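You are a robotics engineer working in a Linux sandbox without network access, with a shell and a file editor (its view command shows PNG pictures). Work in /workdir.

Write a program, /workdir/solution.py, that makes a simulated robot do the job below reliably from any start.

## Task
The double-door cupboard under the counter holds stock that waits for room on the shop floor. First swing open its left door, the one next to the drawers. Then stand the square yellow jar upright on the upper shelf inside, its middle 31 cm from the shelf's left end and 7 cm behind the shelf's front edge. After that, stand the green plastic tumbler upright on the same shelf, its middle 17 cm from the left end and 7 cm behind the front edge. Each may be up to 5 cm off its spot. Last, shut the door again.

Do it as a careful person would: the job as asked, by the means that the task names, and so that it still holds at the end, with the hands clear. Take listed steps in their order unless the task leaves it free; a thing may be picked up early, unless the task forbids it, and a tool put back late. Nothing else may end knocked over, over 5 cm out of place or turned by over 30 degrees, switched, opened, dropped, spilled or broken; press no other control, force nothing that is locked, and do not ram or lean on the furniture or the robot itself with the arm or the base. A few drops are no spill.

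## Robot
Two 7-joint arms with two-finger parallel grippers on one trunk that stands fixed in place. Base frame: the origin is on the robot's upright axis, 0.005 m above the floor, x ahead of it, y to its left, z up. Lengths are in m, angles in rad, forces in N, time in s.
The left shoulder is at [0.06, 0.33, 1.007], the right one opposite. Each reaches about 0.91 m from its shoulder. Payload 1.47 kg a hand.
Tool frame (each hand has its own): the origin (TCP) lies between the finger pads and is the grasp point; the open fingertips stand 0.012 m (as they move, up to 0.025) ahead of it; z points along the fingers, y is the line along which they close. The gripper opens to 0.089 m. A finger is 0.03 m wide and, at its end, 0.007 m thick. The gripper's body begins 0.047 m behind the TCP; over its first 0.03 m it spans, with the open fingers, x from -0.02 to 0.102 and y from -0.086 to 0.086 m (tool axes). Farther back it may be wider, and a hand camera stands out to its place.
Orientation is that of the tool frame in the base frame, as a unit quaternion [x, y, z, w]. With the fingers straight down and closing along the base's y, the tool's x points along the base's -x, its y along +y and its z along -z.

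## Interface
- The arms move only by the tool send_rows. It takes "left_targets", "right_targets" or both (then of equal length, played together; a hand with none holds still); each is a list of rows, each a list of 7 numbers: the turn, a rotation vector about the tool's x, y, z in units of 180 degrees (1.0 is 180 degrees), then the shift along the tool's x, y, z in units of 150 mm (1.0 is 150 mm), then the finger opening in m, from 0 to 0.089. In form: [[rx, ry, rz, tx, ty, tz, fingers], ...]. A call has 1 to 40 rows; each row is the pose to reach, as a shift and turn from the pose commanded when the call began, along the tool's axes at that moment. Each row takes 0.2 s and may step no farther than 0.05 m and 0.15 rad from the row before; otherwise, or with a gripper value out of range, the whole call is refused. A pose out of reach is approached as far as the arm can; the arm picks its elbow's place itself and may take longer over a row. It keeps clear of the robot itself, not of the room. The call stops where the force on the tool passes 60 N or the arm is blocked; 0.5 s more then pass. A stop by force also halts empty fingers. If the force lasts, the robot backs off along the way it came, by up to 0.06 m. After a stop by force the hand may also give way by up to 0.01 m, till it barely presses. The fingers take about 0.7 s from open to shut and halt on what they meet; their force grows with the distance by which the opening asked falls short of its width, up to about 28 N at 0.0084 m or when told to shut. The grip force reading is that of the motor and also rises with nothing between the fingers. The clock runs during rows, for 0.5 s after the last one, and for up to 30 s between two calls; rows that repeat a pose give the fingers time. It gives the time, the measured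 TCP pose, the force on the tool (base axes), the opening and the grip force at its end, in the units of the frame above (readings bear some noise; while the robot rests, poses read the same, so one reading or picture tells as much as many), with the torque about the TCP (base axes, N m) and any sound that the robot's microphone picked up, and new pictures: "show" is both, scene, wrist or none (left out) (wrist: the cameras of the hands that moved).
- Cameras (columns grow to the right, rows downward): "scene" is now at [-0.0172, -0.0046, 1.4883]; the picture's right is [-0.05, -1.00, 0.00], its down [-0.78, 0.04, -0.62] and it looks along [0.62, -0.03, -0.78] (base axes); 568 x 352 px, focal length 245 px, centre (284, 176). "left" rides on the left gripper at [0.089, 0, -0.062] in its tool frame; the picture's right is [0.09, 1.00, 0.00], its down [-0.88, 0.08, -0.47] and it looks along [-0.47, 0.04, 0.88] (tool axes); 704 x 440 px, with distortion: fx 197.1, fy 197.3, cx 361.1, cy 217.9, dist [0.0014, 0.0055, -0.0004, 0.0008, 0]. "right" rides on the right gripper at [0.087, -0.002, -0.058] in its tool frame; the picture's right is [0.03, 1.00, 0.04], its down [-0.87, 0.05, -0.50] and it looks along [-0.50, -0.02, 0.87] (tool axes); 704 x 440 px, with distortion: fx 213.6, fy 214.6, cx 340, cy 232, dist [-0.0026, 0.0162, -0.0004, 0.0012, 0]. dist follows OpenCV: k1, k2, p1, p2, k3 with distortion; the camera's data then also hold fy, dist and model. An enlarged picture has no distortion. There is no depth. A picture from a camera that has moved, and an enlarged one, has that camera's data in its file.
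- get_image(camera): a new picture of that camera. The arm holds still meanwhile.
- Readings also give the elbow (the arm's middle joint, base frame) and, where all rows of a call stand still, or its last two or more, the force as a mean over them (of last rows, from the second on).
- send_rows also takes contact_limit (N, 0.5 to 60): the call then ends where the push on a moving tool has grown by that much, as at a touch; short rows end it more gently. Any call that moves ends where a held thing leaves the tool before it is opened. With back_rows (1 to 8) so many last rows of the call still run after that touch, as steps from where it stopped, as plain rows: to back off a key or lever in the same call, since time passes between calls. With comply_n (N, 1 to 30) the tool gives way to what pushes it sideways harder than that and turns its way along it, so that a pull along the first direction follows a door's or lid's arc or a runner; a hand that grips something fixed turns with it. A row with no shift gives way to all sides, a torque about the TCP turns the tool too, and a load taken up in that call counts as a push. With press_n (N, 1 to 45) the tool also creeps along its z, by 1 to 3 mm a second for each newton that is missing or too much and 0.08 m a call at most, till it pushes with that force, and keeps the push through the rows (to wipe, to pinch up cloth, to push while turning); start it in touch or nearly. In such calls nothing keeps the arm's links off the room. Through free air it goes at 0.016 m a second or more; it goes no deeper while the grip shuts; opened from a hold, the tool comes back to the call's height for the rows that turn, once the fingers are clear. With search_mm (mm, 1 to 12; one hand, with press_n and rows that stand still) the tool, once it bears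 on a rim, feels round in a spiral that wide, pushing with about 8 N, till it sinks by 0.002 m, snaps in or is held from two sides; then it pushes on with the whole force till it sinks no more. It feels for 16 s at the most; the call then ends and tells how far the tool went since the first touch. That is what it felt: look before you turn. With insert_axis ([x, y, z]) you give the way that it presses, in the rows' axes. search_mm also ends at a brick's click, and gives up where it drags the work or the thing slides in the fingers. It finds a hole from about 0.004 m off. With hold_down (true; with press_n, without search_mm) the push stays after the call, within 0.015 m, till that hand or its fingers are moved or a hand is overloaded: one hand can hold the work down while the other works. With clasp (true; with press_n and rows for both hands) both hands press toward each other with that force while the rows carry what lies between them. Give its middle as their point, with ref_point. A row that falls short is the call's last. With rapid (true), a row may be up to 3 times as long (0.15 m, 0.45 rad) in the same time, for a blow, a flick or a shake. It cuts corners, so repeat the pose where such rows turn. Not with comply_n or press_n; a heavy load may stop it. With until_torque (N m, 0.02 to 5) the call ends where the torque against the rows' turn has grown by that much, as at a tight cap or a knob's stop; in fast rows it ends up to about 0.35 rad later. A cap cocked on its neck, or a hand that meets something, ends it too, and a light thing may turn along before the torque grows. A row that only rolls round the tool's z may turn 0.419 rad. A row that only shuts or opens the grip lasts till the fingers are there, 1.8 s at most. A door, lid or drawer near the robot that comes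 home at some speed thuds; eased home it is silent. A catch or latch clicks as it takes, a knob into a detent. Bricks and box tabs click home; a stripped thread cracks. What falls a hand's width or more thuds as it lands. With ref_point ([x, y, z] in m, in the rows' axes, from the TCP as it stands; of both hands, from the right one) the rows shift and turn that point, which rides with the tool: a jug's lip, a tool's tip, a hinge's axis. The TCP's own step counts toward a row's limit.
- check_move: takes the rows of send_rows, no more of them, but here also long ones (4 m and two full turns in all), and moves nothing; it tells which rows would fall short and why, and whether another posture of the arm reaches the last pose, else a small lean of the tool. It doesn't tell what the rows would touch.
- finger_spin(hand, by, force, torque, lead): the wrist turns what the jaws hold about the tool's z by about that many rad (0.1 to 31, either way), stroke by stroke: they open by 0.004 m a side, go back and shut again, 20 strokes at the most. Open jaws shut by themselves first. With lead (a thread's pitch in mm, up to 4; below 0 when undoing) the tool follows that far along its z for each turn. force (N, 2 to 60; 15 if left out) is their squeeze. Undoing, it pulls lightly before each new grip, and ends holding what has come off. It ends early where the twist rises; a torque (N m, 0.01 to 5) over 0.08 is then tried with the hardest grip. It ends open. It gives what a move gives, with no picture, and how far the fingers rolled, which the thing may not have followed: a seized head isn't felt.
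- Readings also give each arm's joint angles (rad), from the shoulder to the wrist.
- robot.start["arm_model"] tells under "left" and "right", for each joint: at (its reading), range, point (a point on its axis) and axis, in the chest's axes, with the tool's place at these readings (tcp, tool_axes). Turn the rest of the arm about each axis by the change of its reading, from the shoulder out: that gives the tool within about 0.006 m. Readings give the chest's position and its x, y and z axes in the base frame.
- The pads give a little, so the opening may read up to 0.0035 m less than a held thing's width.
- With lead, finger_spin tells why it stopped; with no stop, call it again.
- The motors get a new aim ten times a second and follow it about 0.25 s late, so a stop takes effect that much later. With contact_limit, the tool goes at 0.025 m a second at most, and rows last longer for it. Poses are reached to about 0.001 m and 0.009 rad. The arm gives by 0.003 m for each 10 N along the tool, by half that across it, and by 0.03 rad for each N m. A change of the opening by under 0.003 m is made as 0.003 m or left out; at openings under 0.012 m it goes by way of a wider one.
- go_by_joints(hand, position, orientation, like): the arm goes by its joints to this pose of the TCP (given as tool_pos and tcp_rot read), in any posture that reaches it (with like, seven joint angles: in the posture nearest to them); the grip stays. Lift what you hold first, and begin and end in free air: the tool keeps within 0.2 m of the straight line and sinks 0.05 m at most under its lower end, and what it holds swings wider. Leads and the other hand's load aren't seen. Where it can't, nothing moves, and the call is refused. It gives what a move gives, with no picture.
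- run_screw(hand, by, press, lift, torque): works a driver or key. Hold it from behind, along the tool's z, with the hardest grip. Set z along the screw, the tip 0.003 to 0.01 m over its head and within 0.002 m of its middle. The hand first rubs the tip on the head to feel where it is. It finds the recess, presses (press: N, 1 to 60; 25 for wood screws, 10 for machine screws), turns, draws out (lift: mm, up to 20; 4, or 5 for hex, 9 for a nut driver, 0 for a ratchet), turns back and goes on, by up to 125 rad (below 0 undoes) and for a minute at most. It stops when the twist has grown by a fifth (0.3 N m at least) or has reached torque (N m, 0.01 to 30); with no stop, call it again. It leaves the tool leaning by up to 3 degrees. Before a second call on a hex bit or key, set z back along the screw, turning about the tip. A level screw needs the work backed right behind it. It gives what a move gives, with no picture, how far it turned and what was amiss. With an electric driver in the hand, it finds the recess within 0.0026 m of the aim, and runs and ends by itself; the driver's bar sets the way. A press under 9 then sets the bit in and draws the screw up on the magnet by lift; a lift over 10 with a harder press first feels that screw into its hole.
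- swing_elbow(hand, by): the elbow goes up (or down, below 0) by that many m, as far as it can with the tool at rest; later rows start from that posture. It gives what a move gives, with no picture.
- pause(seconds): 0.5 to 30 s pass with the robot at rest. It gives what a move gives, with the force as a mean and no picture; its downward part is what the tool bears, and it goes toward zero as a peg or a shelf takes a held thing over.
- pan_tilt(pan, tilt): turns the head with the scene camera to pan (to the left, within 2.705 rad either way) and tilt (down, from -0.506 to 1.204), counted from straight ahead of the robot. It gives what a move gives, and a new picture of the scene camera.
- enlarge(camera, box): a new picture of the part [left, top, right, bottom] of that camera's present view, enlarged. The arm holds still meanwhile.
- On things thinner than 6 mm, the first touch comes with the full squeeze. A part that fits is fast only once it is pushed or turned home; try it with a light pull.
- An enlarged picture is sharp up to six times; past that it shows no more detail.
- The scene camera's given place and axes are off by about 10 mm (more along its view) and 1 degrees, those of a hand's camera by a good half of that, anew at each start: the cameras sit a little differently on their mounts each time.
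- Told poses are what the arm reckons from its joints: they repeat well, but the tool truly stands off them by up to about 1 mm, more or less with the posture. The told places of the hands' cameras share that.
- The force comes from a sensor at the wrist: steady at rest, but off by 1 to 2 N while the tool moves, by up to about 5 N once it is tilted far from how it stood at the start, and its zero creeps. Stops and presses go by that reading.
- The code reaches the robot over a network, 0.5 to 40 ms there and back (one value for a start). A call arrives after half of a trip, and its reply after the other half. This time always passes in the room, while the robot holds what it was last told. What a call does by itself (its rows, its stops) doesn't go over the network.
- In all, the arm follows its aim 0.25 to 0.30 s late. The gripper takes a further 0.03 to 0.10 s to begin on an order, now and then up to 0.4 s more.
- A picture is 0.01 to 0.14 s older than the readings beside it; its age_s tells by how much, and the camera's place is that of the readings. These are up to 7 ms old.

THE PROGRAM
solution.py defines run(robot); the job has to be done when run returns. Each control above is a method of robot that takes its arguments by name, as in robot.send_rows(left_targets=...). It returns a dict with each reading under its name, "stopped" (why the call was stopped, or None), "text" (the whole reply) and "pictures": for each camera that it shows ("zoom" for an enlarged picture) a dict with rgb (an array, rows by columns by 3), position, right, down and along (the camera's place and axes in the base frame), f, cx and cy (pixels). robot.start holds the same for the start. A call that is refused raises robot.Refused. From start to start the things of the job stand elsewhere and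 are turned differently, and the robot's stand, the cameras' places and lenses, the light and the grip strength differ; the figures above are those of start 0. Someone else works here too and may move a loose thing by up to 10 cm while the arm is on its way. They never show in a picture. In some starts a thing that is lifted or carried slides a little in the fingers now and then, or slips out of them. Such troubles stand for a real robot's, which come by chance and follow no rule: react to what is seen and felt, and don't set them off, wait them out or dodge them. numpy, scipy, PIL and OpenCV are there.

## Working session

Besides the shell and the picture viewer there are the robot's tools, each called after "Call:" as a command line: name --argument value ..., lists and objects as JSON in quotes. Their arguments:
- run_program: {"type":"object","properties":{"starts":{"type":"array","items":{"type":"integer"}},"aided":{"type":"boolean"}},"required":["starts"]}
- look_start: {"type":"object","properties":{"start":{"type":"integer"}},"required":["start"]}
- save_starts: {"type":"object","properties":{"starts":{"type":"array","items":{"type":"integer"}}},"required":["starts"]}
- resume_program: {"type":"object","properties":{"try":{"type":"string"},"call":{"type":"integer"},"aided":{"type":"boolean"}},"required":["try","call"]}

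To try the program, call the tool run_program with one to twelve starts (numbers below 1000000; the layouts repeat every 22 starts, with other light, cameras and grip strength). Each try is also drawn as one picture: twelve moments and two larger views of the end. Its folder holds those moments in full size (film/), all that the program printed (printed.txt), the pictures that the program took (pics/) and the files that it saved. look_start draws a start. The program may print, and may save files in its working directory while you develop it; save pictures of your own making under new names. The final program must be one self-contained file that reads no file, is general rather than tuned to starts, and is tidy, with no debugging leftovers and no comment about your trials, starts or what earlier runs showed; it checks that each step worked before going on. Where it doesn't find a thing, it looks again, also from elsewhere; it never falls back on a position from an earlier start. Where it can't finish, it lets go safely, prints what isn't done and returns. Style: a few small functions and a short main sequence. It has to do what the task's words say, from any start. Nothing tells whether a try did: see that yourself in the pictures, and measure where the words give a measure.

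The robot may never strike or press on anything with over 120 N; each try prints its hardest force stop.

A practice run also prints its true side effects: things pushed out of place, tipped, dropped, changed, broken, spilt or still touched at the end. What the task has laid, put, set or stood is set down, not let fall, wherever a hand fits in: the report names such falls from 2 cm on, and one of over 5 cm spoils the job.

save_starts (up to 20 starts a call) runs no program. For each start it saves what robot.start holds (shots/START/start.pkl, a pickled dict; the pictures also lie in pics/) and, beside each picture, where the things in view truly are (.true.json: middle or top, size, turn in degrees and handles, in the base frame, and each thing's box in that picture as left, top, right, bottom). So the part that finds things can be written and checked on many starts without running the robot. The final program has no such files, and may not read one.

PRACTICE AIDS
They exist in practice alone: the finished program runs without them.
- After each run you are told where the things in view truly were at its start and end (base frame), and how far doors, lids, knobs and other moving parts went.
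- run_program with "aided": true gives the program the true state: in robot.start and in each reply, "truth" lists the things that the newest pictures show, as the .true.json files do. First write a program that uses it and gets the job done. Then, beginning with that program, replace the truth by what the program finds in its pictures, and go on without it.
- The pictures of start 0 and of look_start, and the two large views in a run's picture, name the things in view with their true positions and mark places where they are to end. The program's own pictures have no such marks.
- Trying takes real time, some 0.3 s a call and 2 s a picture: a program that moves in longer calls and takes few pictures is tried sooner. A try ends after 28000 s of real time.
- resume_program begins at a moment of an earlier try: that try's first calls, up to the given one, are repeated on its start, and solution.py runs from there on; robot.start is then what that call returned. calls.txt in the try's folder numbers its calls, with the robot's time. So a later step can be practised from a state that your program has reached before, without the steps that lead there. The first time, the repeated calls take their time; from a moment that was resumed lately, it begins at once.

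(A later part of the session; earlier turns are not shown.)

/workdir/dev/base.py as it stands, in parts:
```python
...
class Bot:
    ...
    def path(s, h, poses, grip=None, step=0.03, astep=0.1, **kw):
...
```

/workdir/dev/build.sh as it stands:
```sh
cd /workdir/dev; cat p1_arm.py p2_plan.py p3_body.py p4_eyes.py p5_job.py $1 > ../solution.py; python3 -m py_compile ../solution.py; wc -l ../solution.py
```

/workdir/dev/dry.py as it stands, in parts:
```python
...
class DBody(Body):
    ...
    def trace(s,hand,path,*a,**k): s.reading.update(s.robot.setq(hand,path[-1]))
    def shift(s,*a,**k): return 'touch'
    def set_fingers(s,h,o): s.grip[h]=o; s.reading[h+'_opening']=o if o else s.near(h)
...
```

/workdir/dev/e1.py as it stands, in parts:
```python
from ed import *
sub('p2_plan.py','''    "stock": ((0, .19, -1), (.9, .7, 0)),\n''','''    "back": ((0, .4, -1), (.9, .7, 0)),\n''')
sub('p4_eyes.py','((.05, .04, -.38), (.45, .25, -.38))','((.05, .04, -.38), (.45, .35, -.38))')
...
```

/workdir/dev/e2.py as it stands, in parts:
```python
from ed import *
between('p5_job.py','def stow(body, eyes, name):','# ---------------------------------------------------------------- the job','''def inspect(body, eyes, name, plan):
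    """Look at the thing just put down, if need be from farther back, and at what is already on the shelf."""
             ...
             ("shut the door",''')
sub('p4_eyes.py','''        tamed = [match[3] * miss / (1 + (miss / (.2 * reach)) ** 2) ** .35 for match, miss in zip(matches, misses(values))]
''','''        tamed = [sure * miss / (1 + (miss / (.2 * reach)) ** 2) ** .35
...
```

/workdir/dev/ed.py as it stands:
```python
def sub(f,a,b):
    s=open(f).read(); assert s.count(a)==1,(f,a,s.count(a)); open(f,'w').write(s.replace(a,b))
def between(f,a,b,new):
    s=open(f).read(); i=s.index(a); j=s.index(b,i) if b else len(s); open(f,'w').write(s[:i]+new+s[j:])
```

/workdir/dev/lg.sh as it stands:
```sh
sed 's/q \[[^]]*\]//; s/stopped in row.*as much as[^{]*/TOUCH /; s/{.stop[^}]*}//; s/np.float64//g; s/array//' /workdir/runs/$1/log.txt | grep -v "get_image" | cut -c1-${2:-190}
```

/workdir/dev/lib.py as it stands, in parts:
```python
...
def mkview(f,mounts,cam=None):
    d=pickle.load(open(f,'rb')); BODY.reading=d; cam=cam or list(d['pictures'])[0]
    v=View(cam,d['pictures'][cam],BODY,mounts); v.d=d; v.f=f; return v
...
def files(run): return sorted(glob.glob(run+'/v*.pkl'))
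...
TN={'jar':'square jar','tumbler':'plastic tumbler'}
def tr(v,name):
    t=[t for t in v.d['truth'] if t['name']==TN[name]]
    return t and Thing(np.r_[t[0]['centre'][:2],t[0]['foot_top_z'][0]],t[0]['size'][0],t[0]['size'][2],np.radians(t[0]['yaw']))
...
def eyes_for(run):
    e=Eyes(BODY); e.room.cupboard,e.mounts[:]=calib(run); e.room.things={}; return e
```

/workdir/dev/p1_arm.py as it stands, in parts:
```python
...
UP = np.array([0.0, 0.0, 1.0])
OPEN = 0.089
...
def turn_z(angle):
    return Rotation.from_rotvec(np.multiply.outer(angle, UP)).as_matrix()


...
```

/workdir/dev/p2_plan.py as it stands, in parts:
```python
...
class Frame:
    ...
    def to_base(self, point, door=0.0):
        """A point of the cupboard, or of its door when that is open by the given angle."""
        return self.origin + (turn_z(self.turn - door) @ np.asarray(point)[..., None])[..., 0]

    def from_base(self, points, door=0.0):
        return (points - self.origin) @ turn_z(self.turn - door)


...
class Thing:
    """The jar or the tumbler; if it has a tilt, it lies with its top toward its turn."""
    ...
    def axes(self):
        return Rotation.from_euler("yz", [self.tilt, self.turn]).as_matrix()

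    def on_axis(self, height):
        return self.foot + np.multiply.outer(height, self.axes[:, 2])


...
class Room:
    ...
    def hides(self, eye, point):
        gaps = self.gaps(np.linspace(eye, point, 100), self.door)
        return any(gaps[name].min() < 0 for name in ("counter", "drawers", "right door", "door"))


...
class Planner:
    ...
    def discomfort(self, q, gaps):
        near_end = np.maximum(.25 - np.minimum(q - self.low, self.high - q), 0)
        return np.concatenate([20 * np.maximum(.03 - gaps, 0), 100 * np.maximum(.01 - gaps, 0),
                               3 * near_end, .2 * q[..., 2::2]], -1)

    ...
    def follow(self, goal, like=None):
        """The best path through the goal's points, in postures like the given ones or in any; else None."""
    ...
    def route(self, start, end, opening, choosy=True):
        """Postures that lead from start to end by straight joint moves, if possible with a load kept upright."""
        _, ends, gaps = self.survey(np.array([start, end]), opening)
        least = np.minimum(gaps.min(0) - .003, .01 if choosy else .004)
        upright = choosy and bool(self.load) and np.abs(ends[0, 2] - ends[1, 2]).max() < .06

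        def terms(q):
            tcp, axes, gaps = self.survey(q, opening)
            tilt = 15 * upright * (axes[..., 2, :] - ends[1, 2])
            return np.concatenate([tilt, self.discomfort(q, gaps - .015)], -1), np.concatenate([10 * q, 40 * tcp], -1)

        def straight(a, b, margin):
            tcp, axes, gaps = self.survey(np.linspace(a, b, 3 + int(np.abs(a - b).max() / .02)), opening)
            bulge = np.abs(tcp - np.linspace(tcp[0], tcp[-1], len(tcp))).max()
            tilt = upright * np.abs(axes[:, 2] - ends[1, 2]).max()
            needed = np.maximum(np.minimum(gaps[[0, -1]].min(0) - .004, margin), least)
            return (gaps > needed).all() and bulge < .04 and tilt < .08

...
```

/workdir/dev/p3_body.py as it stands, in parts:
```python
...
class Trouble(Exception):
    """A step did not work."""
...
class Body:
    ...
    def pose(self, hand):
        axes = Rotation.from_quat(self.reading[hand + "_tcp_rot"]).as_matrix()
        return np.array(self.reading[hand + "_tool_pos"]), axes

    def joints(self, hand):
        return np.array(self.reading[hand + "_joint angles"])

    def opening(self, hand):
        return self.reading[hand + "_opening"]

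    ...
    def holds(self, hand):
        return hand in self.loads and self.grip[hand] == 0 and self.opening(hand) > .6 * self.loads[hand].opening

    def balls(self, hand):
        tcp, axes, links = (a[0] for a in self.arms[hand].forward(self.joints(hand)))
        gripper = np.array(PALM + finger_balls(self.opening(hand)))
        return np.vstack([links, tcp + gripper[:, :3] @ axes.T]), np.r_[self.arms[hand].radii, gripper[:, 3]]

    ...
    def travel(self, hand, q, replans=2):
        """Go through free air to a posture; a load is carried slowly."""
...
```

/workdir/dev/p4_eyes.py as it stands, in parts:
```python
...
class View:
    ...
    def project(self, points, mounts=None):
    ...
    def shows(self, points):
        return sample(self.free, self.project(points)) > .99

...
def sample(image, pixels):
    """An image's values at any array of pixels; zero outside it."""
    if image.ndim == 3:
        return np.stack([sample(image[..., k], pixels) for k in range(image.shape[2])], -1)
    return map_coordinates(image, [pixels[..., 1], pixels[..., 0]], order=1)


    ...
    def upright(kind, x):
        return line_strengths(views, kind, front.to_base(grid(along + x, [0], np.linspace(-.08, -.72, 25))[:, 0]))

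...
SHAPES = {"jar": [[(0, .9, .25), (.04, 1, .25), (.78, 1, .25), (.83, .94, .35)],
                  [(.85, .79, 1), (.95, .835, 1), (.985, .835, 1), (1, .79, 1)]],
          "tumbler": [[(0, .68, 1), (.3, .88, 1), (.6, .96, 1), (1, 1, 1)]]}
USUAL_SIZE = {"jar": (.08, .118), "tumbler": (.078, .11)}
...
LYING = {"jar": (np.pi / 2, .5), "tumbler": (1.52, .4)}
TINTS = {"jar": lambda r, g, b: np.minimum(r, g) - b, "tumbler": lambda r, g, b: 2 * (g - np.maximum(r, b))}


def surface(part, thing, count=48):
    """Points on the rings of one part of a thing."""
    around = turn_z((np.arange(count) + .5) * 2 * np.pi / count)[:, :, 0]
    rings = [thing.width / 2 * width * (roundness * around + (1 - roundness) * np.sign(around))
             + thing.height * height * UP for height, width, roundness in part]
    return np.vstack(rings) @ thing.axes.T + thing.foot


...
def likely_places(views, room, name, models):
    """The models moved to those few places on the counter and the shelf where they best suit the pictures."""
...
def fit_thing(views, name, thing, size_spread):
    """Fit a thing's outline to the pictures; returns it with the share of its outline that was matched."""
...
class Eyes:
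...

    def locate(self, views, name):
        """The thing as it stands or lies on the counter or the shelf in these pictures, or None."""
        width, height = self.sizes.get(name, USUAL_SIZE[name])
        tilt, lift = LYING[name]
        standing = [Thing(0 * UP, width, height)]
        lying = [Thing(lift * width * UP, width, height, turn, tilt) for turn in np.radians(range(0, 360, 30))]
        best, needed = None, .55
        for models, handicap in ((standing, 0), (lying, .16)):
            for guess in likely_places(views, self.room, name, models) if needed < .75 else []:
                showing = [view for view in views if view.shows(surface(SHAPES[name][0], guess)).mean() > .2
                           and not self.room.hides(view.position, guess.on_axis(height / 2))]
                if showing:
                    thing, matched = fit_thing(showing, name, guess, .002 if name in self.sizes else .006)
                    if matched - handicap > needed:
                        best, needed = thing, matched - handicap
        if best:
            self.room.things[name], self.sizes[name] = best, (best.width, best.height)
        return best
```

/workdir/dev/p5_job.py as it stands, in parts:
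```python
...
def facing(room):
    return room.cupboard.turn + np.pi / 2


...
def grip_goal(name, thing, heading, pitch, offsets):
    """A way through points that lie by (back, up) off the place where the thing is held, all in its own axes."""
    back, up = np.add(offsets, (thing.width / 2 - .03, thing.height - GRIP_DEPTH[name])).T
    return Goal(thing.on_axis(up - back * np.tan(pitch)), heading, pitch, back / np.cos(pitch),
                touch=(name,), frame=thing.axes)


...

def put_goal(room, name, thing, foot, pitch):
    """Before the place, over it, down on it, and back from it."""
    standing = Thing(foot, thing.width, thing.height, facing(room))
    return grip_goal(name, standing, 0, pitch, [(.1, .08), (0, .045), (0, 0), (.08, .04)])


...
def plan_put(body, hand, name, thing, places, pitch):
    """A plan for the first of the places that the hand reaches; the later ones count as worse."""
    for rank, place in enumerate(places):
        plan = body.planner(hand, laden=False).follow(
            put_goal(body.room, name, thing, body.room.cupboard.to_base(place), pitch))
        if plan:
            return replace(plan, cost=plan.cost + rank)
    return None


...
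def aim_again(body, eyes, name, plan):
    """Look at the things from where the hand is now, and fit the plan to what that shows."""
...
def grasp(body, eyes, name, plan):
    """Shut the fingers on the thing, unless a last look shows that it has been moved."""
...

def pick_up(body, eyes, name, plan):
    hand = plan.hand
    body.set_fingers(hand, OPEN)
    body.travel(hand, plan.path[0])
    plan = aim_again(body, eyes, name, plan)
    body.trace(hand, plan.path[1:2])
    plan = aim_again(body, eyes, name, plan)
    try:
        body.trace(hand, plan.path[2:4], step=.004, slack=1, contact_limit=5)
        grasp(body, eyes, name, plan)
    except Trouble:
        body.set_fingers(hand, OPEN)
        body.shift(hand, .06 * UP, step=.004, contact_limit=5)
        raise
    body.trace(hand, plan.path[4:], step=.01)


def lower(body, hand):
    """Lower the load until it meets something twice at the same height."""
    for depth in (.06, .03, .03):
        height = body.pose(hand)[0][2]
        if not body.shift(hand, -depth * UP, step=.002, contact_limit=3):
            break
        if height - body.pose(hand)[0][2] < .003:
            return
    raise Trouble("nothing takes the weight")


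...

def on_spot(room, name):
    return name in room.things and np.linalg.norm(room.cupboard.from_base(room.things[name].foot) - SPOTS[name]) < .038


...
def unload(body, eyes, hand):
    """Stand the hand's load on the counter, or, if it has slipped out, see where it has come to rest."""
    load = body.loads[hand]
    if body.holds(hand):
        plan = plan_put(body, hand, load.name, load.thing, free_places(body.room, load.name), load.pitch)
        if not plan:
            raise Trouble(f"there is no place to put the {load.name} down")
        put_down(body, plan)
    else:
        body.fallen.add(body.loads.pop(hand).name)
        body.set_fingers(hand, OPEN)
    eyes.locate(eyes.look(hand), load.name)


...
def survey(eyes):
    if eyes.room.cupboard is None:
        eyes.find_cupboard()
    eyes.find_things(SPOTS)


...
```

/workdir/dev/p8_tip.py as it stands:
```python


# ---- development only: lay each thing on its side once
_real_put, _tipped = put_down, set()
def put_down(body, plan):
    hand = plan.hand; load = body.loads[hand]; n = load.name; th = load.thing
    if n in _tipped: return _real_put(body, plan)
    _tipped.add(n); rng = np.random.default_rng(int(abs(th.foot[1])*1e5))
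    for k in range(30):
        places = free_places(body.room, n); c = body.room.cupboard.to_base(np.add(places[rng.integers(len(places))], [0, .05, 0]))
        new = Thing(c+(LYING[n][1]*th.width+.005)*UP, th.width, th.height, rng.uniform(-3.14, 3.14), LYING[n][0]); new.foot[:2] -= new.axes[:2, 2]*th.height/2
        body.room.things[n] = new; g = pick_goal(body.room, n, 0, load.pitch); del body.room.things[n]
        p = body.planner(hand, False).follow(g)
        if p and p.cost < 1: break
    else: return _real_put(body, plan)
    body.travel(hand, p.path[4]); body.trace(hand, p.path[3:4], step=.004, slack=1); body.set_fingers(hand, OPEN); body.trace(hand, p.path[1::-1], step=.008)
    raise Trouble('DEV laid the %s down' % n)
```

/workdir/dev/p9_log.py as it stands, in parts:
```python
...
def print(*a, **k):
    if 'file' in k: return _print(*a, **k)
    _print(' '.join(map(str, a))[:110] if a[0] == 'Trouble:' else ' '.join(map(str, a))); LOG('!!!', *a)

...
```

```bash
cd /workdir/dev; sh lg.sh 015_start23 260 | sed -n '/DEV laid/,$p' | grep -v "route\|tumbler\|follow" | sed 's/door 90.1//; s/ p \[.*//' | head -50; echo; sh lg.sh 015_start43 260 | sed -n '/DEV laid the tum/,$p' | grep -v "route\|follow" | sed 's/door 73.6//; s/ s \[[^]]*\]//' | head -36
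```

```text
!!! Trouble: DEV laid the jar down
86 159.0 clear_hands/unload/set_fingers r [0.6246, -0.2452, 1.0906]  F [0.5, 0.1, -0.3] o 0.0887 0.0     s [0.644, -0.225, 0.945] t89
    fit_thing jar [ 0.986 -0.085  0.904] q0.44
    fit_thing jar [ 0.992 -0.091  0.903] q0.40
    fit_thing jar [0.712 0.014 0.903] q0.64
    fit_thing jar [ 0.632 -0.26   0.903] q0.29
    fit_thing jar [ 0.884 -0.167  0.904] q0.30
    fit_thing jar [ 0.945 -0.024  0.944] q0.57
    fit_thing jar [ 0.973 -0.022  0.944] q0.46
    fit_thing jar [ 0.613 -0.262  0.944] q0.44
    fit_thing jar [1.01  0.009 0.944] q0.39
    fit_thing jar [ 0.974 -0.016  0.944] q0.34
    locate ('jar', (([0.712, 0.014, 0.903]), (0.081), (0.1162), (64.6))) 10.3s
88 168.3 clear_hands/travel/go r [0.4242, -0.3296, 1.1896]  F [0.1, 0.2, 0.1] o 0.0887 0.0  dq 0.01    s [0.644, -0.225, 0.945] t89
    fit_thing jar [ 0.636 -0.23   0.904] q0.32
    fit_thing jar [ 0.966 -0.098  0.904] q0.29
    fit_thing jar [ 0.709 -0.003  0.904] q0.49
    fit_thing jar [ 0.999 -0.039  0.904] q0.29
    fit_thing jar [1.195 0.072 0.904] q0.30
    fit_thing jar [ 0.682 -0.183  0.944] q0.92
    fit_thing jar [ 0.682 -0.183  0.944] q0.92
    fit_thing jar [ 0.609 -0.267  0.945] q0.60
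    fit_thing jar [ 0.6   -0.251  0.944] q0.45
    fit_thing jar [ 0.661 -0.28   0.944] q0.38
    locate ('jar', (([ 0.682, -0.183,  0.944]), (0.0812), (0.1162), (228.7))) 17.7s
92 186.8 stow/pick_up/set_fingers r [0.4243, -0.3297, 1.19]  F [0.3, 0.3, -0.3] o 0.0887 0.0     s [0.644, -0.225, 0.945] t89
93 190.0 stow/pick_up/travel/go r [0.6248, -0.247, 1.0848]  F [0.4, 0.1, -0.1] o 0.0887 0.1  dq 0.07    s [0.644, -0.225, 0.945] t89
    fit_thing jar [ 0.971 -0.082  0.903] q0.32
    fit_thing jar [0.712 0.015 0.903] q0.63
    fit_thing jar [ 0.637 -0.234  0.903] q0.30
    fit_thing jar [ 0.635 -0.227  0.903] q0.24
    fit_thing jar [ 0.942 -0.028  0.944] q0.47
    fit_thing jar [ 0.978 -0.016  0.944] q0.47
    fit_thing jar [ 0.619 -0.254  0.944] q0.61
    fit_thing jar [1.01  0.008 0.944] q0.38
    fit_thing jar [ 1.03  -0.013  0.944] q0.32
    locate ('jar', (([0.712, 0.015, 0.903]), (0.0811), (0.1153), (63.4))) 7.4s
!!! Trouble: the jar is no longer where it was
95 199.1 clear_hands/travel/go r [0.4243, -0.3294, 1.1903]  F [0.4, -0.2, -0.5] o 0.0887 0.1  dq 0.00    s [0.644, -0.225, 0.945] t89
    fit_thing jar [ 0.64  -0.226  0.904] q0.38
    fit_thing jar [ 0.962 -0.096  0.904] q0.28
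    fit_thing jar [ 0.707 -0.003  0.904] q0.48
    fit_thing jar [ 0.999 -0.035  0.904] q0.27
    fit_thing jar [1.142 0.085 0.904] q0.33
    fit_thing jar [ 0.682 -0.183  0.944] q0.93
    fit_thing jar [ 0.682 -0.183  0.944] q0.94
    fit_thing jar [ 0.601 -0.251  0.944] q0.47
    fit_thing jar [ 0.609 -0.266  0.945] q0.59
    fit_thing jar [ 0.667 -0.28   0.944] q0.38
    locate ('jar', (([ 0.682, -0.183,  0.944]), (0.0811), (0.1157), (228.4))) 22.5s

!!! Trouble: DEV laid the tumbler down
236 480.4 clear_hands/unload/set_fingers l [0.6888, 0.0955, 1.0738]  F [-0.8, 0.1, 0.2] o 0.0887 0.0     t0 p [0.741, 0.117, 0.931] t86
    fit_thing tumbler [0.727 0.076 0.901] q0.28
    fit_thing tumbler [0.748 0.172 0.932] q1.00
    fit_thing tumbler [0.725 0.054 0.932] q0.32
    locate ('tumbler', (([0.748, 0.172, 0.932]), (0.0778), (0.115), (260.0))) 2.3s
238 485.4 clear_hands/travel/go l [0.4949, 0.2725, 1.1667]  F [-0.2, 0.5, 1.0] o 0.0887 0.1  dq 0.01    t0 p [0.741, 0.117, 0.931] t86
239 486.7 clear_hands/travel/go l [0.4238, 0.3307, 1.191]  F [-1.1, 0.3, 0.1] o 0.0887 0.0  dq 0.02    t0 p [0.741, 0.117, 0.931] t86
    fit_thing tumbler [0.745 0.148 0.901] q0.34
    fit_thing tumbler [0.721 0.086 0.901] q0.34
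    fit_thing tumbler [0.746 0.173 0.931] q0.82
    fit_thing tumbler [0.745 0.055 0.932] q0.55
    fit_thing tumbler [0.746 0.173 0.931] q0.81
    fit_thing tumbler [0.745 0.055 0.932] q0.55
    fit_thing tumbler [0.716 0.058 0.932] q0.54
    locate ('tumbler', (([0.746, 0.173, 0.931]), (0.0774), (0.1155), (259.4))) 8.0s
243 496.9 stow/pick_up/set_fingers l [0.4241, 0.3304, 1.1908]  F [-0.8, 0.6, 0.0] o 0.0887 0.0     t0 p [0.741, 0.117, 0.931] t86
244 499.5 stow/pick_up/travel/go l [0.6259, 0.1584, 1.1071]  F [-1.1, -0.3, -0.3] o 0.0887 0.1  dq 0.11    t0 p [0.741, 0.117, 0.931] t86
245 500.9 stow/pick_up/travel/go l [0.6895, 0.0948, 1.0684]  F [-0.7, 0.2, 0.0] o 0.0887 0.0  dq 0.02    t0 p [0.741, 0.117, 0.931] t86
    fit_thing tumbler [0.728 0.076 0.901] q0.31
    fit_thing tumbler [0.749 0.173 0.932] q1.00
    fit_thing tumbler [0.747 0.051 0.932] q0.46
    locate ('tumbler', (([0.749, 0.173, 0.932]), (0.0777), (0.1161), (260.0))) 2.6s
247 505.1 stow/pick_up/trace/glide l [0.712, 0.0888, 1.0122]  F [-0.7, 0.3, -0.1] o 0.0887 0.0     t0 p [0.741, 0.117, 0.931] t86
    fit_thing tumbler [0.739 0.074 0.901] q0.32
    fit_thing tumbler [1.115 0.334 0.901] q0.49
    locate ('tumbler', None) 2.4s
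!!! Trouble: the tumbler is no longer where it was
249 510.9 clear_hands/travel/go l [0.5246, 0.2509, 1.1403]  F [-0.7, 0.4, 0.3] o 0.0887 0.1  dq 0.00    t0 p [0.741, 0.117, 0.931] t86
250 512.4 clear_hands/travel/go l [0.4248, 0.3297, 1.1905]  F [-1.1, 0.7, 0.4] o 0.0887 0.1  dq 0.01    t0 p [0.741, 0.117, 0.931] t86
    fit_thing tumbler [0.745 0.148 0.901] q0.33
    fit_thing tumbler [0.72  0.085 0.901] q0.34
    fit_thing tumbler [0.746 0.173 0.931] q0.82
    fit_thing tumbler [0.745 0.054 0.932] q0.56
    fit_thing tumbler [0.746 0.173 0.931] q0.83
    fit_thing tumbler [0.745 0.054 0.932] q0.56
```

```bash
cd /workdir/dev; cat > t13.py <<'E'
from lib import *
R={'jar':[],'tumbler':[]}
for r in sorted(glob.glob('/workdir/runs/0*_start*')):
    if int(os.path.basename(r)[:3])<11: continue
    e=eyes_for(r)
    for f in files(r)[:40]:
        v=mkview(f,e.mounts)
        for n in R:
            t=tr(v,n)
            if not t or [a for a in v.d['truth'] if a['name']==TN[n]][0]['tilt']>5: continue
            if e.room.hides(v.position,t.on_axis(.05)) and t.foot[2]>.8 or (t.foot[2]<.8 and v.camera=='scene'): continue
            shape=np.vstack([surface(p,t,12) for p in SHAPES[n]]); around=turn_z(np.arange(20)*np.pi/10)[:,:2,0]
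            px=v.project(shape); o=px[(px@around.T).argmax(0)]; m=px.mean(0); rings=m+np.multiply.outer([.2,.5,.8,1.25],o-m)
            sh,seen=sample(v.shade,rings),(sample(v.free,rings)>.99).all(0)
            if seen.sum()<12: continue
            cast=np.median((v.shade-v.shade.mean(-1,keepdims=True))[v.free>.5],0)
            c=np.median(sh[:3,seen].reshape(-1,3),0)-cast; R[n].append((c[0]-c[1],c[1]-c[2]))
for n in R: print(n,len(R[n]),'r-g',np.percentile(np.array(R[n])[:,0],[0,2,10,50,90,98,100]),'g-b',np.percentile(np.array(R[n])[:,1],[0,2,10,50,90,98,100]))
E
python3 t13.py
```

```text
jar 603 r-g [-0.749 -0.109  0.006  0.155  0.215  0.242  0.297] g-b [-0.038 -0.008  0.061  0.979  1.358  1.643  2.093]
tumbler 699 r-g [-1.35  -1.159 -0.996 -0.704 -0.434 -0.31  -0.147] g-b [0.298 0.504 0.609 0.886 1.204 1.408 1.668]
```

```bash
cd /workdir/dev; cat > e3.py <<'E'
from ed import *
sub('p4_eyes.py','''TINTS = {"jar": lambda r, g, b: np.minimum(r, g) - b, "tumbler": lambda r, g, b: 2 * (g - np.maximum(r, b))}
''','''TINTS = {"jar": lambda r, g, b: g - b - 4 * np.maximum(g - r, 0),
         "tumbler": lambda r, g, b: 2 * (g - np.maximum(r, b))}
''')
between('p4_eyes.py','    def locate(self, views, name):',None,'''    def guesses(self, views, name):
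        """Where the thing may be: first as last seen or standing elsewhere, then lying."""
        (width, height), (tilt, lift) = self.sizes.get(name, USUAL_SIZE[name]), LYING[name]
        known = [self.room.things[name]] if name in self.room.things else []
        yield known + likely_places(views, self.room, name, [Thing(0 * UP, width, height)])
        lying = [Thing(lift * width * UP, width, height, turn, tilt) for turn in np.radians(range(0, 360, 30))]
        yield likely_places(views, self.room, name, lying)

    def locate(self, views, name):
        """The thing as it stands or lies on the counter or the shelf in these pictures, or None."""
        best, needed = None, .55
        for guesses in self.guesses(views, name):
            for guess in guesses:
                showing = [view for view in views if view.shows(surface(SHAPES[name][0], guess)).mean() > .2
                           and not self.room.hides(view.position, guess.on_axis(guess.height / 2))]
                if showing:
                    thing, matched = fit_thing(showing, name, guess, .002 if name in self.sizes else .006)
                    if matched - .1 * thing.tilt > needed:
                        best, needed = thing, matched - .1 * thing.tilt
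            if needed > .75:
                self.sizes[name] = best.width, best.height
                break
        if best:
            self.room.things[name] = best
        return best
''')
sub('p5_job.py','''    standing = Thing(foot, thing.width, thing.height, facing(room))
    return grip_goal(name, standing, 0, pitch, [(.1, .08), (0, .045), (0, 0), (.08, .04)])
''','''    standing = Thing(room.cupboard.to_base(place), thing.width, thing.height, facing(room))
    over = .045 if place[2] < 0 else .08
    return grip_goal(name, standing, 0, pitch, [(.1, over + .035), (0, over), (0, 0), (.08, .04)])
''')
sub('p5_job.py','def put_goal(room, name, thing, foot, pitch):','def put_goal(room, name, thing, place, pitch):')
sub('p5_job.py','''follow(
            put_goal(body.room, name, thing, body.room.cupboard.to_base(place), pitch))''','''follow(put_goal(body.room, name, thing, place, pitch))''')
between('p5_job.py','def lower(body, hand):','def on_spot','''def check_load(body, hand):
    load = body.loads[hand]
    if abs(body.opening(hand) - load.opening) > .007:
        raise Trouble(f"the {load.name} has slipped")


def lower(body, hand, expected):
    """Lower the load until it meets something twice at the same height."""
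    for depth in (expected + .015, .03, .03):
        height = body.pose(hand)[0][2]
        if not body.shift(hand, -depth * UP, step=.002, contact_limit=3):
            break
        if not body.holds(hand):
            raise Trouble(f"the {body.loads[hand].name} has left the fingers")
        if height - body.pose(hand)[0][2] < .003:
            return
    raise Trouble("nothing takes the weight")


def put_down(body, plan):
    hand, heights = plan.hand, plan.goal.points[:, 2]
    body.travel(hand, plan.path[0])
    check_load(body, hand)
    body.trace(hand, plan.path[1:2], step=.005, contact_limit=8)
    check_load(body, hand)
    lower(body, hand, heights[1] - heights[2])
    body.set_fingers(hand, OPEN)
    del body.loads[hand]
    body.trace(hand, plan.path[3:], step=.008)


''')
sub('p5_job.py','''    """Stand the hand's load on the counter, or, if it has slipped out, see where it has come to rest."""
    load = body.loads[hand]
    if body.holds(hand):
''','''    """Stand the hand's load, which may hang lower by now, on the counter; or see where it has fallen."""
    load = body.loads[hand]
    if body.holds(hand):
        lowest, highest = np.array(load.balls[:2])
        load.opening, load.balls = body.opening(hand), [lowest, highest, 2 * lowest - highest]
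''')
sub('p8_tip.py',"body.set_fingers(hand, OPEN);","body.set_fingers(hand, OPEN);")
E
python3 e3.py; cat > t14.py <<'E'
"""replay every locate of logged runs with the present code; print the misses"""
from lib import *
runs=[r for r in sorted(glob.glob('/workdir/runs/0*_start*')) if os.path.basename(r)[:3] in sys.argv[2].split(',')]
for r in runs[int(sys.argv[1])::2]:
    e=eyes_for(r); views=[]; fresh=True; n_ok=0; bad=[]; t0=time.time(); last=None; worst=0
    for l in open(r+'/log.txt'):
        m=re.match(r'(\d+) \S+ get_image',l)
        if m:
            if fresh or int(m[1])!=last+1: views=[]
            fresh=False; last=int(m[1]); views.append(glob.glob(r+'/v%03d_*'%last)[0])
        if 'door_angle' in l or 'refine' in l:
            fresh=True
            m=re.search(r'-> ([\d.]+)',l)
            if m: e.room.door=np.radians(float(m[1]))
        m=re.match(r" +locate \('(\w+)'",l)
        if m:
            fresh=True; n=m[1]; V=[mkview(f,e.mounts) for f in views]; t=e.locate(V,n)
            T=[a for a in V[-1].d['truth'] if a['name']==TN[n]]
            if not T: 
                if t: bad.append((last,n[0],'untrue?',e.room.cupboard.from_base(t.foot).round(2).tolist()))
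                continue
            err=t and np.linalg.norm(t.on_axis(t.height/2)-T[0]['centre'])
            if t is None or err>.008: bad.append((last,n[0],err and int(err*1000),T[0]['tilt']))
            else: n_ok+=1
        if len(bad)+n_ok>45: break
    print(os.path.basename(r),n_ok,bad,'%.0fs'%(time.time()-t0),flush=True)
E
(python3 t14.py 0 015,012 > d0.txt 2>&1 & python3 t14.py 1 015,012 > d1.txt 2>&1; wait); cat d0.txt d1.txt
```

```text
012_start0 13 [] 18s
012_start12 13 [] 13s
012_start18 37 [] 80s
012_start20 13 [] 15s
012_start7 11 [(51, 't', None, 0), (53, 't', None, 0)] 22s
015_start23 42 [(45, 't', None, 0), (47, 'j', None, 0), (47, 't', None, 0), (87, 'j', None, 89)] 181s
015_start32 27 [(52, 't', None, 0), (54, 't', None, 0), (144, 'j', None, 0)] 43s
015_start43 31 [(54, 't', 20, 0), (56, 'j', None, 0), (56, 't', None, 0), (66, 't', 18, 0), (68, 't', None, 0), (101, 'j', None, 89), (101, 't', 8, 0), (107, 'j', 12, 89), (114, 't', None, 0), (116, 't', None, 0), (147, 't', None, 0), (149, 't', None, 0), (181, 't', 11, 0), (183, 't', None, 0), (212, 't', 9, 0)] 108s
012_start1 11 [(50, 't', None, 0), (52, 't', None, 0)] 24s
012_start17 11 [(53, 't', None, 0), (56, 't', None, 0)] 20s
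012_start19 13 [] 16s
012_start21 11 [(48, 't', None, 0), (50, 't', None, 0)] 26s
012_start8 14 [(52, 't', None, 0), (54, 'j', None, 0), (54, 't', None, 0), (68, 't', None, 0), (71, 't', None, 0)] 47s
015_start29 35 [(44, 't', None, 0), (46, 't', None, 0), (106, 't', None, 0), (108, 't', None, 0), (199, 'j', None, 0)] 74s
015_start36 40 [(48, 'j', None, 0), (66, 'j', None, 0), (85, 'j', None, 0), (103, 'j', None, 0), (144, 'j', None, 89), (176, 'j', None, 0)] 98s
015_start9 19 [(44, 't', None, 0), (46, 't', None, 0), (82, 't', None, 0), (84, 't', None, 0)] 59s
```

```bash
cd /workdir/dev; cat > t15.py <<'E'
from lib import *
L=[]
for r,ns in eval(sys.argv[1]):
    for n in ns:
        d=pickle.load(open(glob.glob('/workdir/runs/%s/v%03d_*'%(r,n))[0],'rb')); im=np.float32(list(d['pictures'].values())[0]['rgb'])
        im=cv2.resize(np.uint8(255*(im/255)**.8),(380,238),interpolation=cv2.INTER_AREA); cv2.putText(im,'%s %d %s'%(r[9:],n,d['who'][-18:]),(5,20),0,.6,(255,0,0),2); L.append(im)
L+=[L[0]*0]*(-len(L)%4)
cv2.imwrite('m.png',np.vstack([np.hstack(L[i:i+4]) for i in range(0,len(L),4)])[...,::-1])
E
python3 t15.py "[('015_start32',[144]),('015_start29',[199]),('015_start36',[48,66,85,103,176]),('015_start43',[54,56,66]),('015_start23',[47]),('012_start8',[54])]"; sh lg.sh 015_start36 200 | sed -n '/^4[0-9] /,/^104 /p' | grep -v "route\|follow\|tumbler\|clear_hands" | sed 's/door 8[0-9.]*//; s/ p \[.*//; s/F \[[^]]*\]//' | grep -v "q0.[0-4]" | head -70
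```

```text
40 71.8 stow/pick_up/travel/go r [0.6537, -0.404, 1.0288]   o 0.0888 0.1  dq 0.11    s [0.734, -0.334, 0.956] t0
41 74.2 stow/pick_up/travel/go r [0.6679, -0.4132, 1.0359]   o 0.0888 0.0  dq 0.02    s [0.734, -0.334, 0.956] t0
42 75.6 stow/pick_up/travel/go r [0.6492, -0.416, 1.0687]   o 0.0888 0.1  dq 0.02    s [0.734, -0.334, 0.956] t0
    fit_thing jar [ 0.733 -0.334  0.898] q1.00
    fit_thing jar [0.768 0.137 0.898] q0.66
    locate ('jar', (([ 0.733, -0.334,  0.898]), (0.0753), (0.1197), (-46.5))) 1.3s
44 78.9 stow/pick_up/trace/glide r [0.717, -0.348, 1.0473]   o 0.0888 0.1     s [0.734, -0.334, 0.956] t0
    fit_thing jar [ 0.734 -0.333  0.898] q1.02
    fit_thing jar [0.772 0.153 0.898] q0.54
    locate ('jar', (([ 0.734, -0.333,  0.898]), (0.0755), (0.1197), (43.4))) 1.3s
46 82.5 stow/pick_up/trace/glide r [0.7285, -0.3395, 1.0275]   o 0.0888 0.1     s [0.734, -0.334, 0.956] t0
47 86.5 stow/pick_up/trace/glide r [0.7274, -0.3392, 0.9784]   o 0.0888 0.0     s [0.734, -0.334, 0.956] t0
    fit_thing jar [ 0.734 -0.334  0.898] q0.55
    fit_thing jar [0.773 0.167 0.897] q0.74
    locate ('jar', (([0.773, 0.167, 0.897]), (0.0754), (0.1146), (-8.3))) 6.9s
49 92.7 stow/pick_up/set_fingers r [0.7274, -0.3391, 0.9783]   o 0.0888 0.1     s [0.734, -0.334, 0.956] t0
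50 96.5 stow/pick_up/shift/glide r [0.7273, -0.3392, 1.0381]   o 0.0888 0.1     s [0.734, -0.334, 0.956] t0
!!! Trouble: the jar is no longer where it was
    fit_thing jar [ 0.716 -0.318  0.898] q0.83
    locate ('jar', (([ 0.716, -0.318,  0.898]), (0.0762), (0.117), (-47.5))) 7.0s
57 107.5 stow/pick_up/set_fingers r [0.4241, -0.3303, 1.1908]   o 0.0888 0.0     s [0.715, -0.317, 0.956] t0
58 110.1 stow/pick_up/travel/go r [0.6475, -0.399, 1.0127]   o 0.0888 0.1  dq 0.05    s [0.715, -0.317, 0.956] t0
59 112.5 stow/pick_up/travel/go r [0.6545, -0.3998, 1.0253]   o 0.0888 0.1  dq 0.02    s [0.715, -0.317, 0.956] t0
60 113.9 stow/pick_up/travel/go r [0.6289, -0.3967, 1.0649]   o 0.0888 0.0  dq 0.02    s [0.715, -0.317, 0.956] t0
    fit_thing jar [ 0.715 -0.316  0.898] q0.99
    fit_thing jar [0.774 0.168 0.898] q0.81
    locate ('jar', (([ 0.715, -0.316,  0.898]), (0.076), (0.1178), (42.3))) 2.3s
62 117.9 stow/pick_up/trace/glide r [0.698, -0.3339, 1.0458]   o 0.0888 0.0     s [0.715, -0.317, 0.956] t0
    fit_thing jar [ 0.715 -0.316  0.898] q1.00
    fit_thing jar [0.771 0.161 0.898] q0.78
    locate ('jar', (([ 0.715, -0.316,  0.898]), (0.0762), (0.1177), (42.6))) 1.2s
64 122.1 stow/pick_up/trace/glide r [0.7103, -0.3216, 1.0256]   o 0.0888 0.1     s [0.715, -0.317, 0.956] t0
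65 125.3 stow/pick_up/trace/glide r [0.7093, -0.3214, 0.9753]   o 0.0888 0.0     s [0.715, -0.317, 0.956] t0
    fit_thing jar [ 0.715 -0.317  0.898] q0.50
    fit_thing jar [0.774 0.169 0.897] q0.59
    locate ('jar', (([0.774, 0.169, 0.897]), (0.0755), (0.1138), (-12.9))) 4.3s
67 130.5 stow/pick_up/set_fingers r [0.7094, -0.3215, 0.9757]   o 0.0888 0.1     s [0.715, -0.317, 0.956] t0
68 134.3 stow/pick_up/shift/glide r [0.7092, -0.3209, 1.0364]   o 0.0888 0.0     s [0.715, -0.317, 0.956] t0
!!! Trouble: the jar is no longer where it was
    fit_thing jar [ 0.706 -0.308  0.898] q0.82
    locate ('jar', (([ 0.706, -0.308,  0.898]), (0.0758), (0.1169), (45.1))) 2.7s
75 146.2 stow/pick_up/set_fingers r [0.4241, -0.3295, 1.1904]   o 0.0888 0.2     s [0.704, -0.308, 0.956] t0
76 148.4 stow/pick_up/travel/go r [0.4826, -0.3626, 1.1526]   o 0.0888 0.0  dq 0.04    s [0.704, -0.308, 0.956] t0
77 150.0 stow/pick_up/travel/go r [0.6043, -0.3885, 1.0776]   o 0.0888 0.2  dq 0.04    s [0.704, -0.308, 0.956] t0
78 150.8 stow/pick_up/travel/go r [0.6229, -0.3906, 1.065]   o 0.0888 0.0  dq 0.11    s [0.704, -0.308, 0.956] t0
    fit_thing jar [ 0.705 -0.307  0.898] q1.00
    fit_thing jar [0.776 0.17  0.898] q0.71
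    locate ('jar', (([ 0.705, -0.307,  0.898]), (0.0761), (0.1181), (45.8))) 1.1s
80 153.8 stow/pick_up/trace/glide r [0.689, -0.3245, 1.0468]   o 0.0888 0.2     s [0.704, -0.308, 0.956] t0
81 154.9 stow/pick_up/trace/go r [0.6886, -0.3231, 1.0462]   o 0.0888 0.1  dq 0.04    s [0.704, -0.308, 0.956] t0
    fit_thing jar [ 0.704 -0.307  0.898] q1.00
    fit_thing jar [0.772 0.163 0.898] q0.72
    locate ('jar', (([ 0.704, -0.307,  0.898]), (0.076), (0.1178), (46.4))) 1.1s
83 158.3 stow/pick_up/trace/glide r [0.6991, -0.3131, 1.025]   o 0.0888 0.0     s [0.704, -0.308, 0.956] t0
84 161.5 stow/pick_up/trace/glide r [0.6987, -0.3121, 0.9762]   o 0.0888 0.1     s [0.704, -0.308, 0.956] t0
    fit_thing jar [0.775 0.17  0.897] q0.58
    locate ('jar', (([0.775, 0.17 , 0.897]), (0.0752), (0.1141), (-13.7))) 7.0s
86 167.2 stow/pick_up/set_fingers r [0.6986, -0.3122, 0.9763]   o 0.0888 0.1     s [0.704, -0.308, 0.956] t0
87 171.0 stow/pick_up/shift/glide r [0.6984, -0.3119, 1.0366]   o 0.0888 0.1     s [0.704, -0.308, 0.956] t0
!!! Trouble: the jar is no longer where it was
    fit_thing jar [ 0.705 -0.308  0.898] q0.83
    locate ('jar', (([ 0.705, -0.308,  0.898]), (0.076), (0.117), (45.4))) 5.0s
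94 183.1 stow/pick_up/set_fingers r [0.4245, -0.3296, 1.1905]   o 0.0888 0.1     s [0.704, -0.308, 0.956] t0
95 185.6 stow/pick_up/travel/go r [0.6438, -0.3958, 1.009]   o 0.0888 0.1  dq 0.06    s [0.704, -0.308, 0.956] t0
96 187.2 stow/pick_up/travel/go r [0.6484, -0.3956, 1.0253]   o 0.0888 0.1  dq 0.02    s [0.704, -0.308, 0.956] t0
97 188.4 stow/pick_up/travel/go r [0.6221, -0.3916, 1.0657]   o 0.0888 0.1  dq 0.00    s [0.704, -0.308, 0.956] t0
    fit_thing jar [ 0.705 -0.308  0.898] q1.01
    fit_thing jar [0.776 0.17  0.898] q0.71
    locate ('jar', (([ 0.705, -0.308,  0.898]), (0.0761), (0.118), (-43.8))) 1.2s
99 192.3 stow/pick_up/trace/glide r [0.6882, -0.3251, 1.0451]   o 0.0888 0.1     s [0.704, -0.308, 0.956] t0
```

View /workdir/dev/m.png

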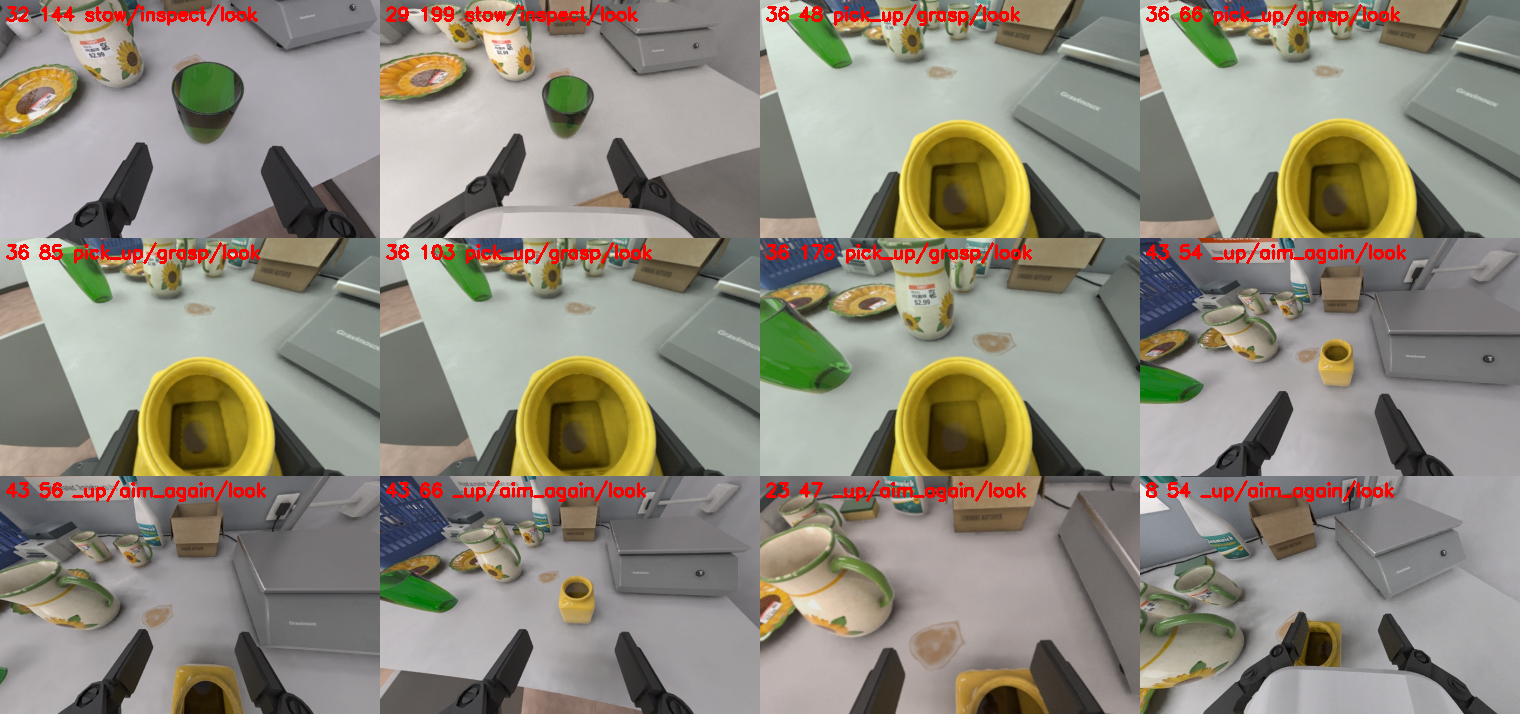

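```bash
cd /workdir/dev; cat > e4.py <<'E'
from ed import *
between('p4_eyes.py','    def locate(self, views, name):',None,'''    def locate(self, views, name):
        """The thing in these pictures, or None; it takes a better match if it lies or is far from where it was."""
        best, needed, known = None, .55, self.room.things.get(name)
        for guesses in self.guesses(views, name):
            for guess in guesses:
                showing = [view for view in views if view.shows(surface(SHAPES[name][0], guess)).mean() > .2
                           and not self.room.hides(view.position, guess.on_axis(guess.height / 2))]
                if showing:
                    thing, matched = fit_thing(showing, name, guess, .002 if name in self.sizes else .006)
                    matched -= .16 * (thing.tilt > 0) + .16 * (np.linalg.norm(thing.foot - (known or thing).foot) > .14)
                    if matched > needed:
                        best, needed = thing, matched
            if needed > .75:
                self.sizes[name] = best.width, best.height
                break
        if best:
            self.room.things[name] = best
        return best
''')
between('p5_job.py','def pick_up(','def check_load','''def pick_up(body, eyes, name, plan):
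    hand = plan.hand
    body.set_fingers(hand, OPEN)
    body.travel(hand, plan.path[0])
    safe_height = body.height(hand)
    try:
        plan = aim_again(body, eyes, name, plan)
        body.trace(hand, plan.path[1:2])
        plan = aim_again(body, eyes, name, plan)
        body.trace(hand, plan.path[2:4], step=.004, slack=1, contact_limit=5)
        grasp(body, eyes, name, plan)
    except Trouble:
        body.set_fingers(hand, OPEN)
        body.shift(hand, (safe_height - body.height(hand)) * UP, step=.004, contact_limit=5)
        raise
    body.trace(hand, plan.path[4:], step=.01)


''')
sub('p5_job.py','height = body.pose(hand)[0][2]','height = body.height(hand)')
sub('p5_job.py','height - body.pose(hand)[0][2]','height - body.height(hand)')
sub('p3_body.py','''    def joints(self, hand):''','''    def height(self, hand):
        return self.reading[hand + "_tool_pos"][2]

    def joints(self, hand):''')
sub('p2_plan.py','''        """Postures that lead from start to end by straight joint moves, if possible with a load kept upright."""
        _, ends, gaps = self.survey(np.array([start, end]), opening)
        least = np.minimum(gaps.min(0) - .003, .01 if choosy else .004)
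''','''        """Postures that lead from start to end by straight joint moves, if possible without sagging or tilting."""
        places, ends, gaps = self.survey(np.array([start, end]), opening)
        least, lowest = np.minimum(gaps.min(0) - .003, .01 if choosy else .004), choosy * places[:, 2].min()
''')
sub('p2_plan.py','''            tilt = 15 * upright * (axes[..., 2, :] - ends[1, 2])
            return np.concatenate([tilt, self.discomfort(q, gaps - .015)], -1), np.concatenate([10 * q, 40 * tcp], -1)
''','''            tilt, sag = upright * (axes[..., 2, :] - ends[1, 2]), np.maximum(lowest - tcp[..., 2:], 0)
            return (np.concatenate([15 * tilt, 50 * sag, self.discomfort(q, gaps - .015)], -1),
                    np.concatenate([10 * q, 40 * tcp], -1))
''')
sub('p2_plan.py','''and bulge < .04 and tilt < .08''','''and bulge < .04 and tilt < .08 and tcp[:, 2].min() > lowest - .012''')
E
python3 e4.py;  awk 'length>120{print FILENAME": "FNR": "length}' p[1-5]_[abejp]*.py; cat t8.py; (python3 t8.py "range(0,22,2)" > d0.txt &  python3 t8.py "range(1,22,2)" > d1.txt; wait); cat d0.txt d1.txt | cut -c1-220
```

```text
from dry import *
R=Planner.route; D=Planner.detours
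cnt=[0]; stats=[]
def det(s,a,b):
    for v in D(s,a,b): cnt[0]+=1; yield v
def route(s,a,c,o,ch=True):
    if not ch: stats.append("lax"); return R(s,a,c,o,ch)
    cnt[0]=0; r=R(s,a,c,o)
    g=r and min(s.survey(np.linspace(u,v,40),o)[2].min() for u,v in zip([a]+r,r))
    if r is None or cnt[0]>1 or g<.008: stats.append('%s:%d/%s/%s'%(sys._getframe(2).f_code.co_name,cnt[0],r and len(r),r and '%.3f(%.3f)'%(g,s.survey(np.array([a,c]),o)[2].min())))
    return r
Planner.route,Planner.detours=route,det
for s in eval(sys.argv[1]):
    b,e=make(s); t=time.time(); out='%d'%s; stats.clear()
    try:
        open_door(b,e); clear_hands(b)
        for n in SPOTS: out+=' '+n[0]+dstow(b,e,n)
        shut_door(b,e)
    except Trouble as x: out+=' TROUBLE %s'%x
    print(out,*stats,flush=True)Traceback (most recent call last):
  File "/workdir/dev/t8.py", line 16, in <module>
    open_door(b,e); clear_hands(b)
                    ~~~~~~~~~~~^^^
TypeError: clear_hands() missing 1 required positional argument: 'eyes'
Traceback (most recent call last):
  File "/workdir/dev/t8.py", line 16, in <module>
    open_door(b,e); clear_hands(b)
                    ~~~~~~~~~~~^^^
TypeError: clear_hands() missing 1 required positional argument: 'eyes'
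```

```bash
cd /workdir/dev; sed -i 's/clear_hands(b)$/clear_hands(b,e)/' t8.py; (python3 t8.py "range(0,22,2)" > d0.txt &  python3 t8.py "range(1,22,2)" > d1.txt; wait); cat d0.txt d1.txt | cut -c1-220
```

```text
0 j r0.45(0.3+0.3) t r0.45(0.1+0.6)
2 j r0.45(0.4+0.3) t r0.45(0.1+0.4)
4 j r0.45(0.3+0.3) t r0.45(0.1+0.4)
6 j r0.45(0.3+0.6) t r0.45(0.3+1.0) put_down:2/8/0.016(0.027)
8 j r0.45(0.2+0.3) t r0.45(0.1+0.4)
10 j r0.45(0.2+1.1) t l0.45(0.1+1.1)
12 j r0.45(0.2+0.3) t r0.45(0.1+0.3)
14 j r0.45(0.2+0.5) t l0.45(0.1+0.6)
16 j r0.45(0.2+0.5) t r0.45(0.1+0.7)
18 j l0.45(0.3+0.4) t r0.62(0.1+2.0)
20 j l0.45(0.3+0.3) t l0.45(0.2+1.4)
1 j r0.45(0.3+0.2) t r0.45(0.1+0.3)
3 j r0.45(0.1+0.3) t r0.45(0.1+0.4)
5 j r0.45(0.2+0.3) t r0.45(0.1+0.4)
7 j r0.62(0.3+1.1) t l0.45(0.1+0.4)
9 j r0.45(0.3+0.5) t l0.45(0.1+1.2)
11 j r0.45(0.2+0.3) t r0.45(0.1+0.3)
13 j r0.45(0.3+0.3) t r0.45(0.2+0.7)
15 j r0.45(0.2+0.3) t r0.45(0.1+0.8)
17 j r0.45(0.2+0.2) t r0.45(0.1+0.3)
19 j r0.45(0.2+0.7) t r0.45(0.2+0.9) put_down:2/7/0.015(0.029)
21 j l0.45(0.4+0.5) t l0.45(0.1+0.4)
```

```bash
cd /workdir/dev; sh build.sh "p8_tip.py p9_log.py"
```

```text
1295 ../solution.py
```

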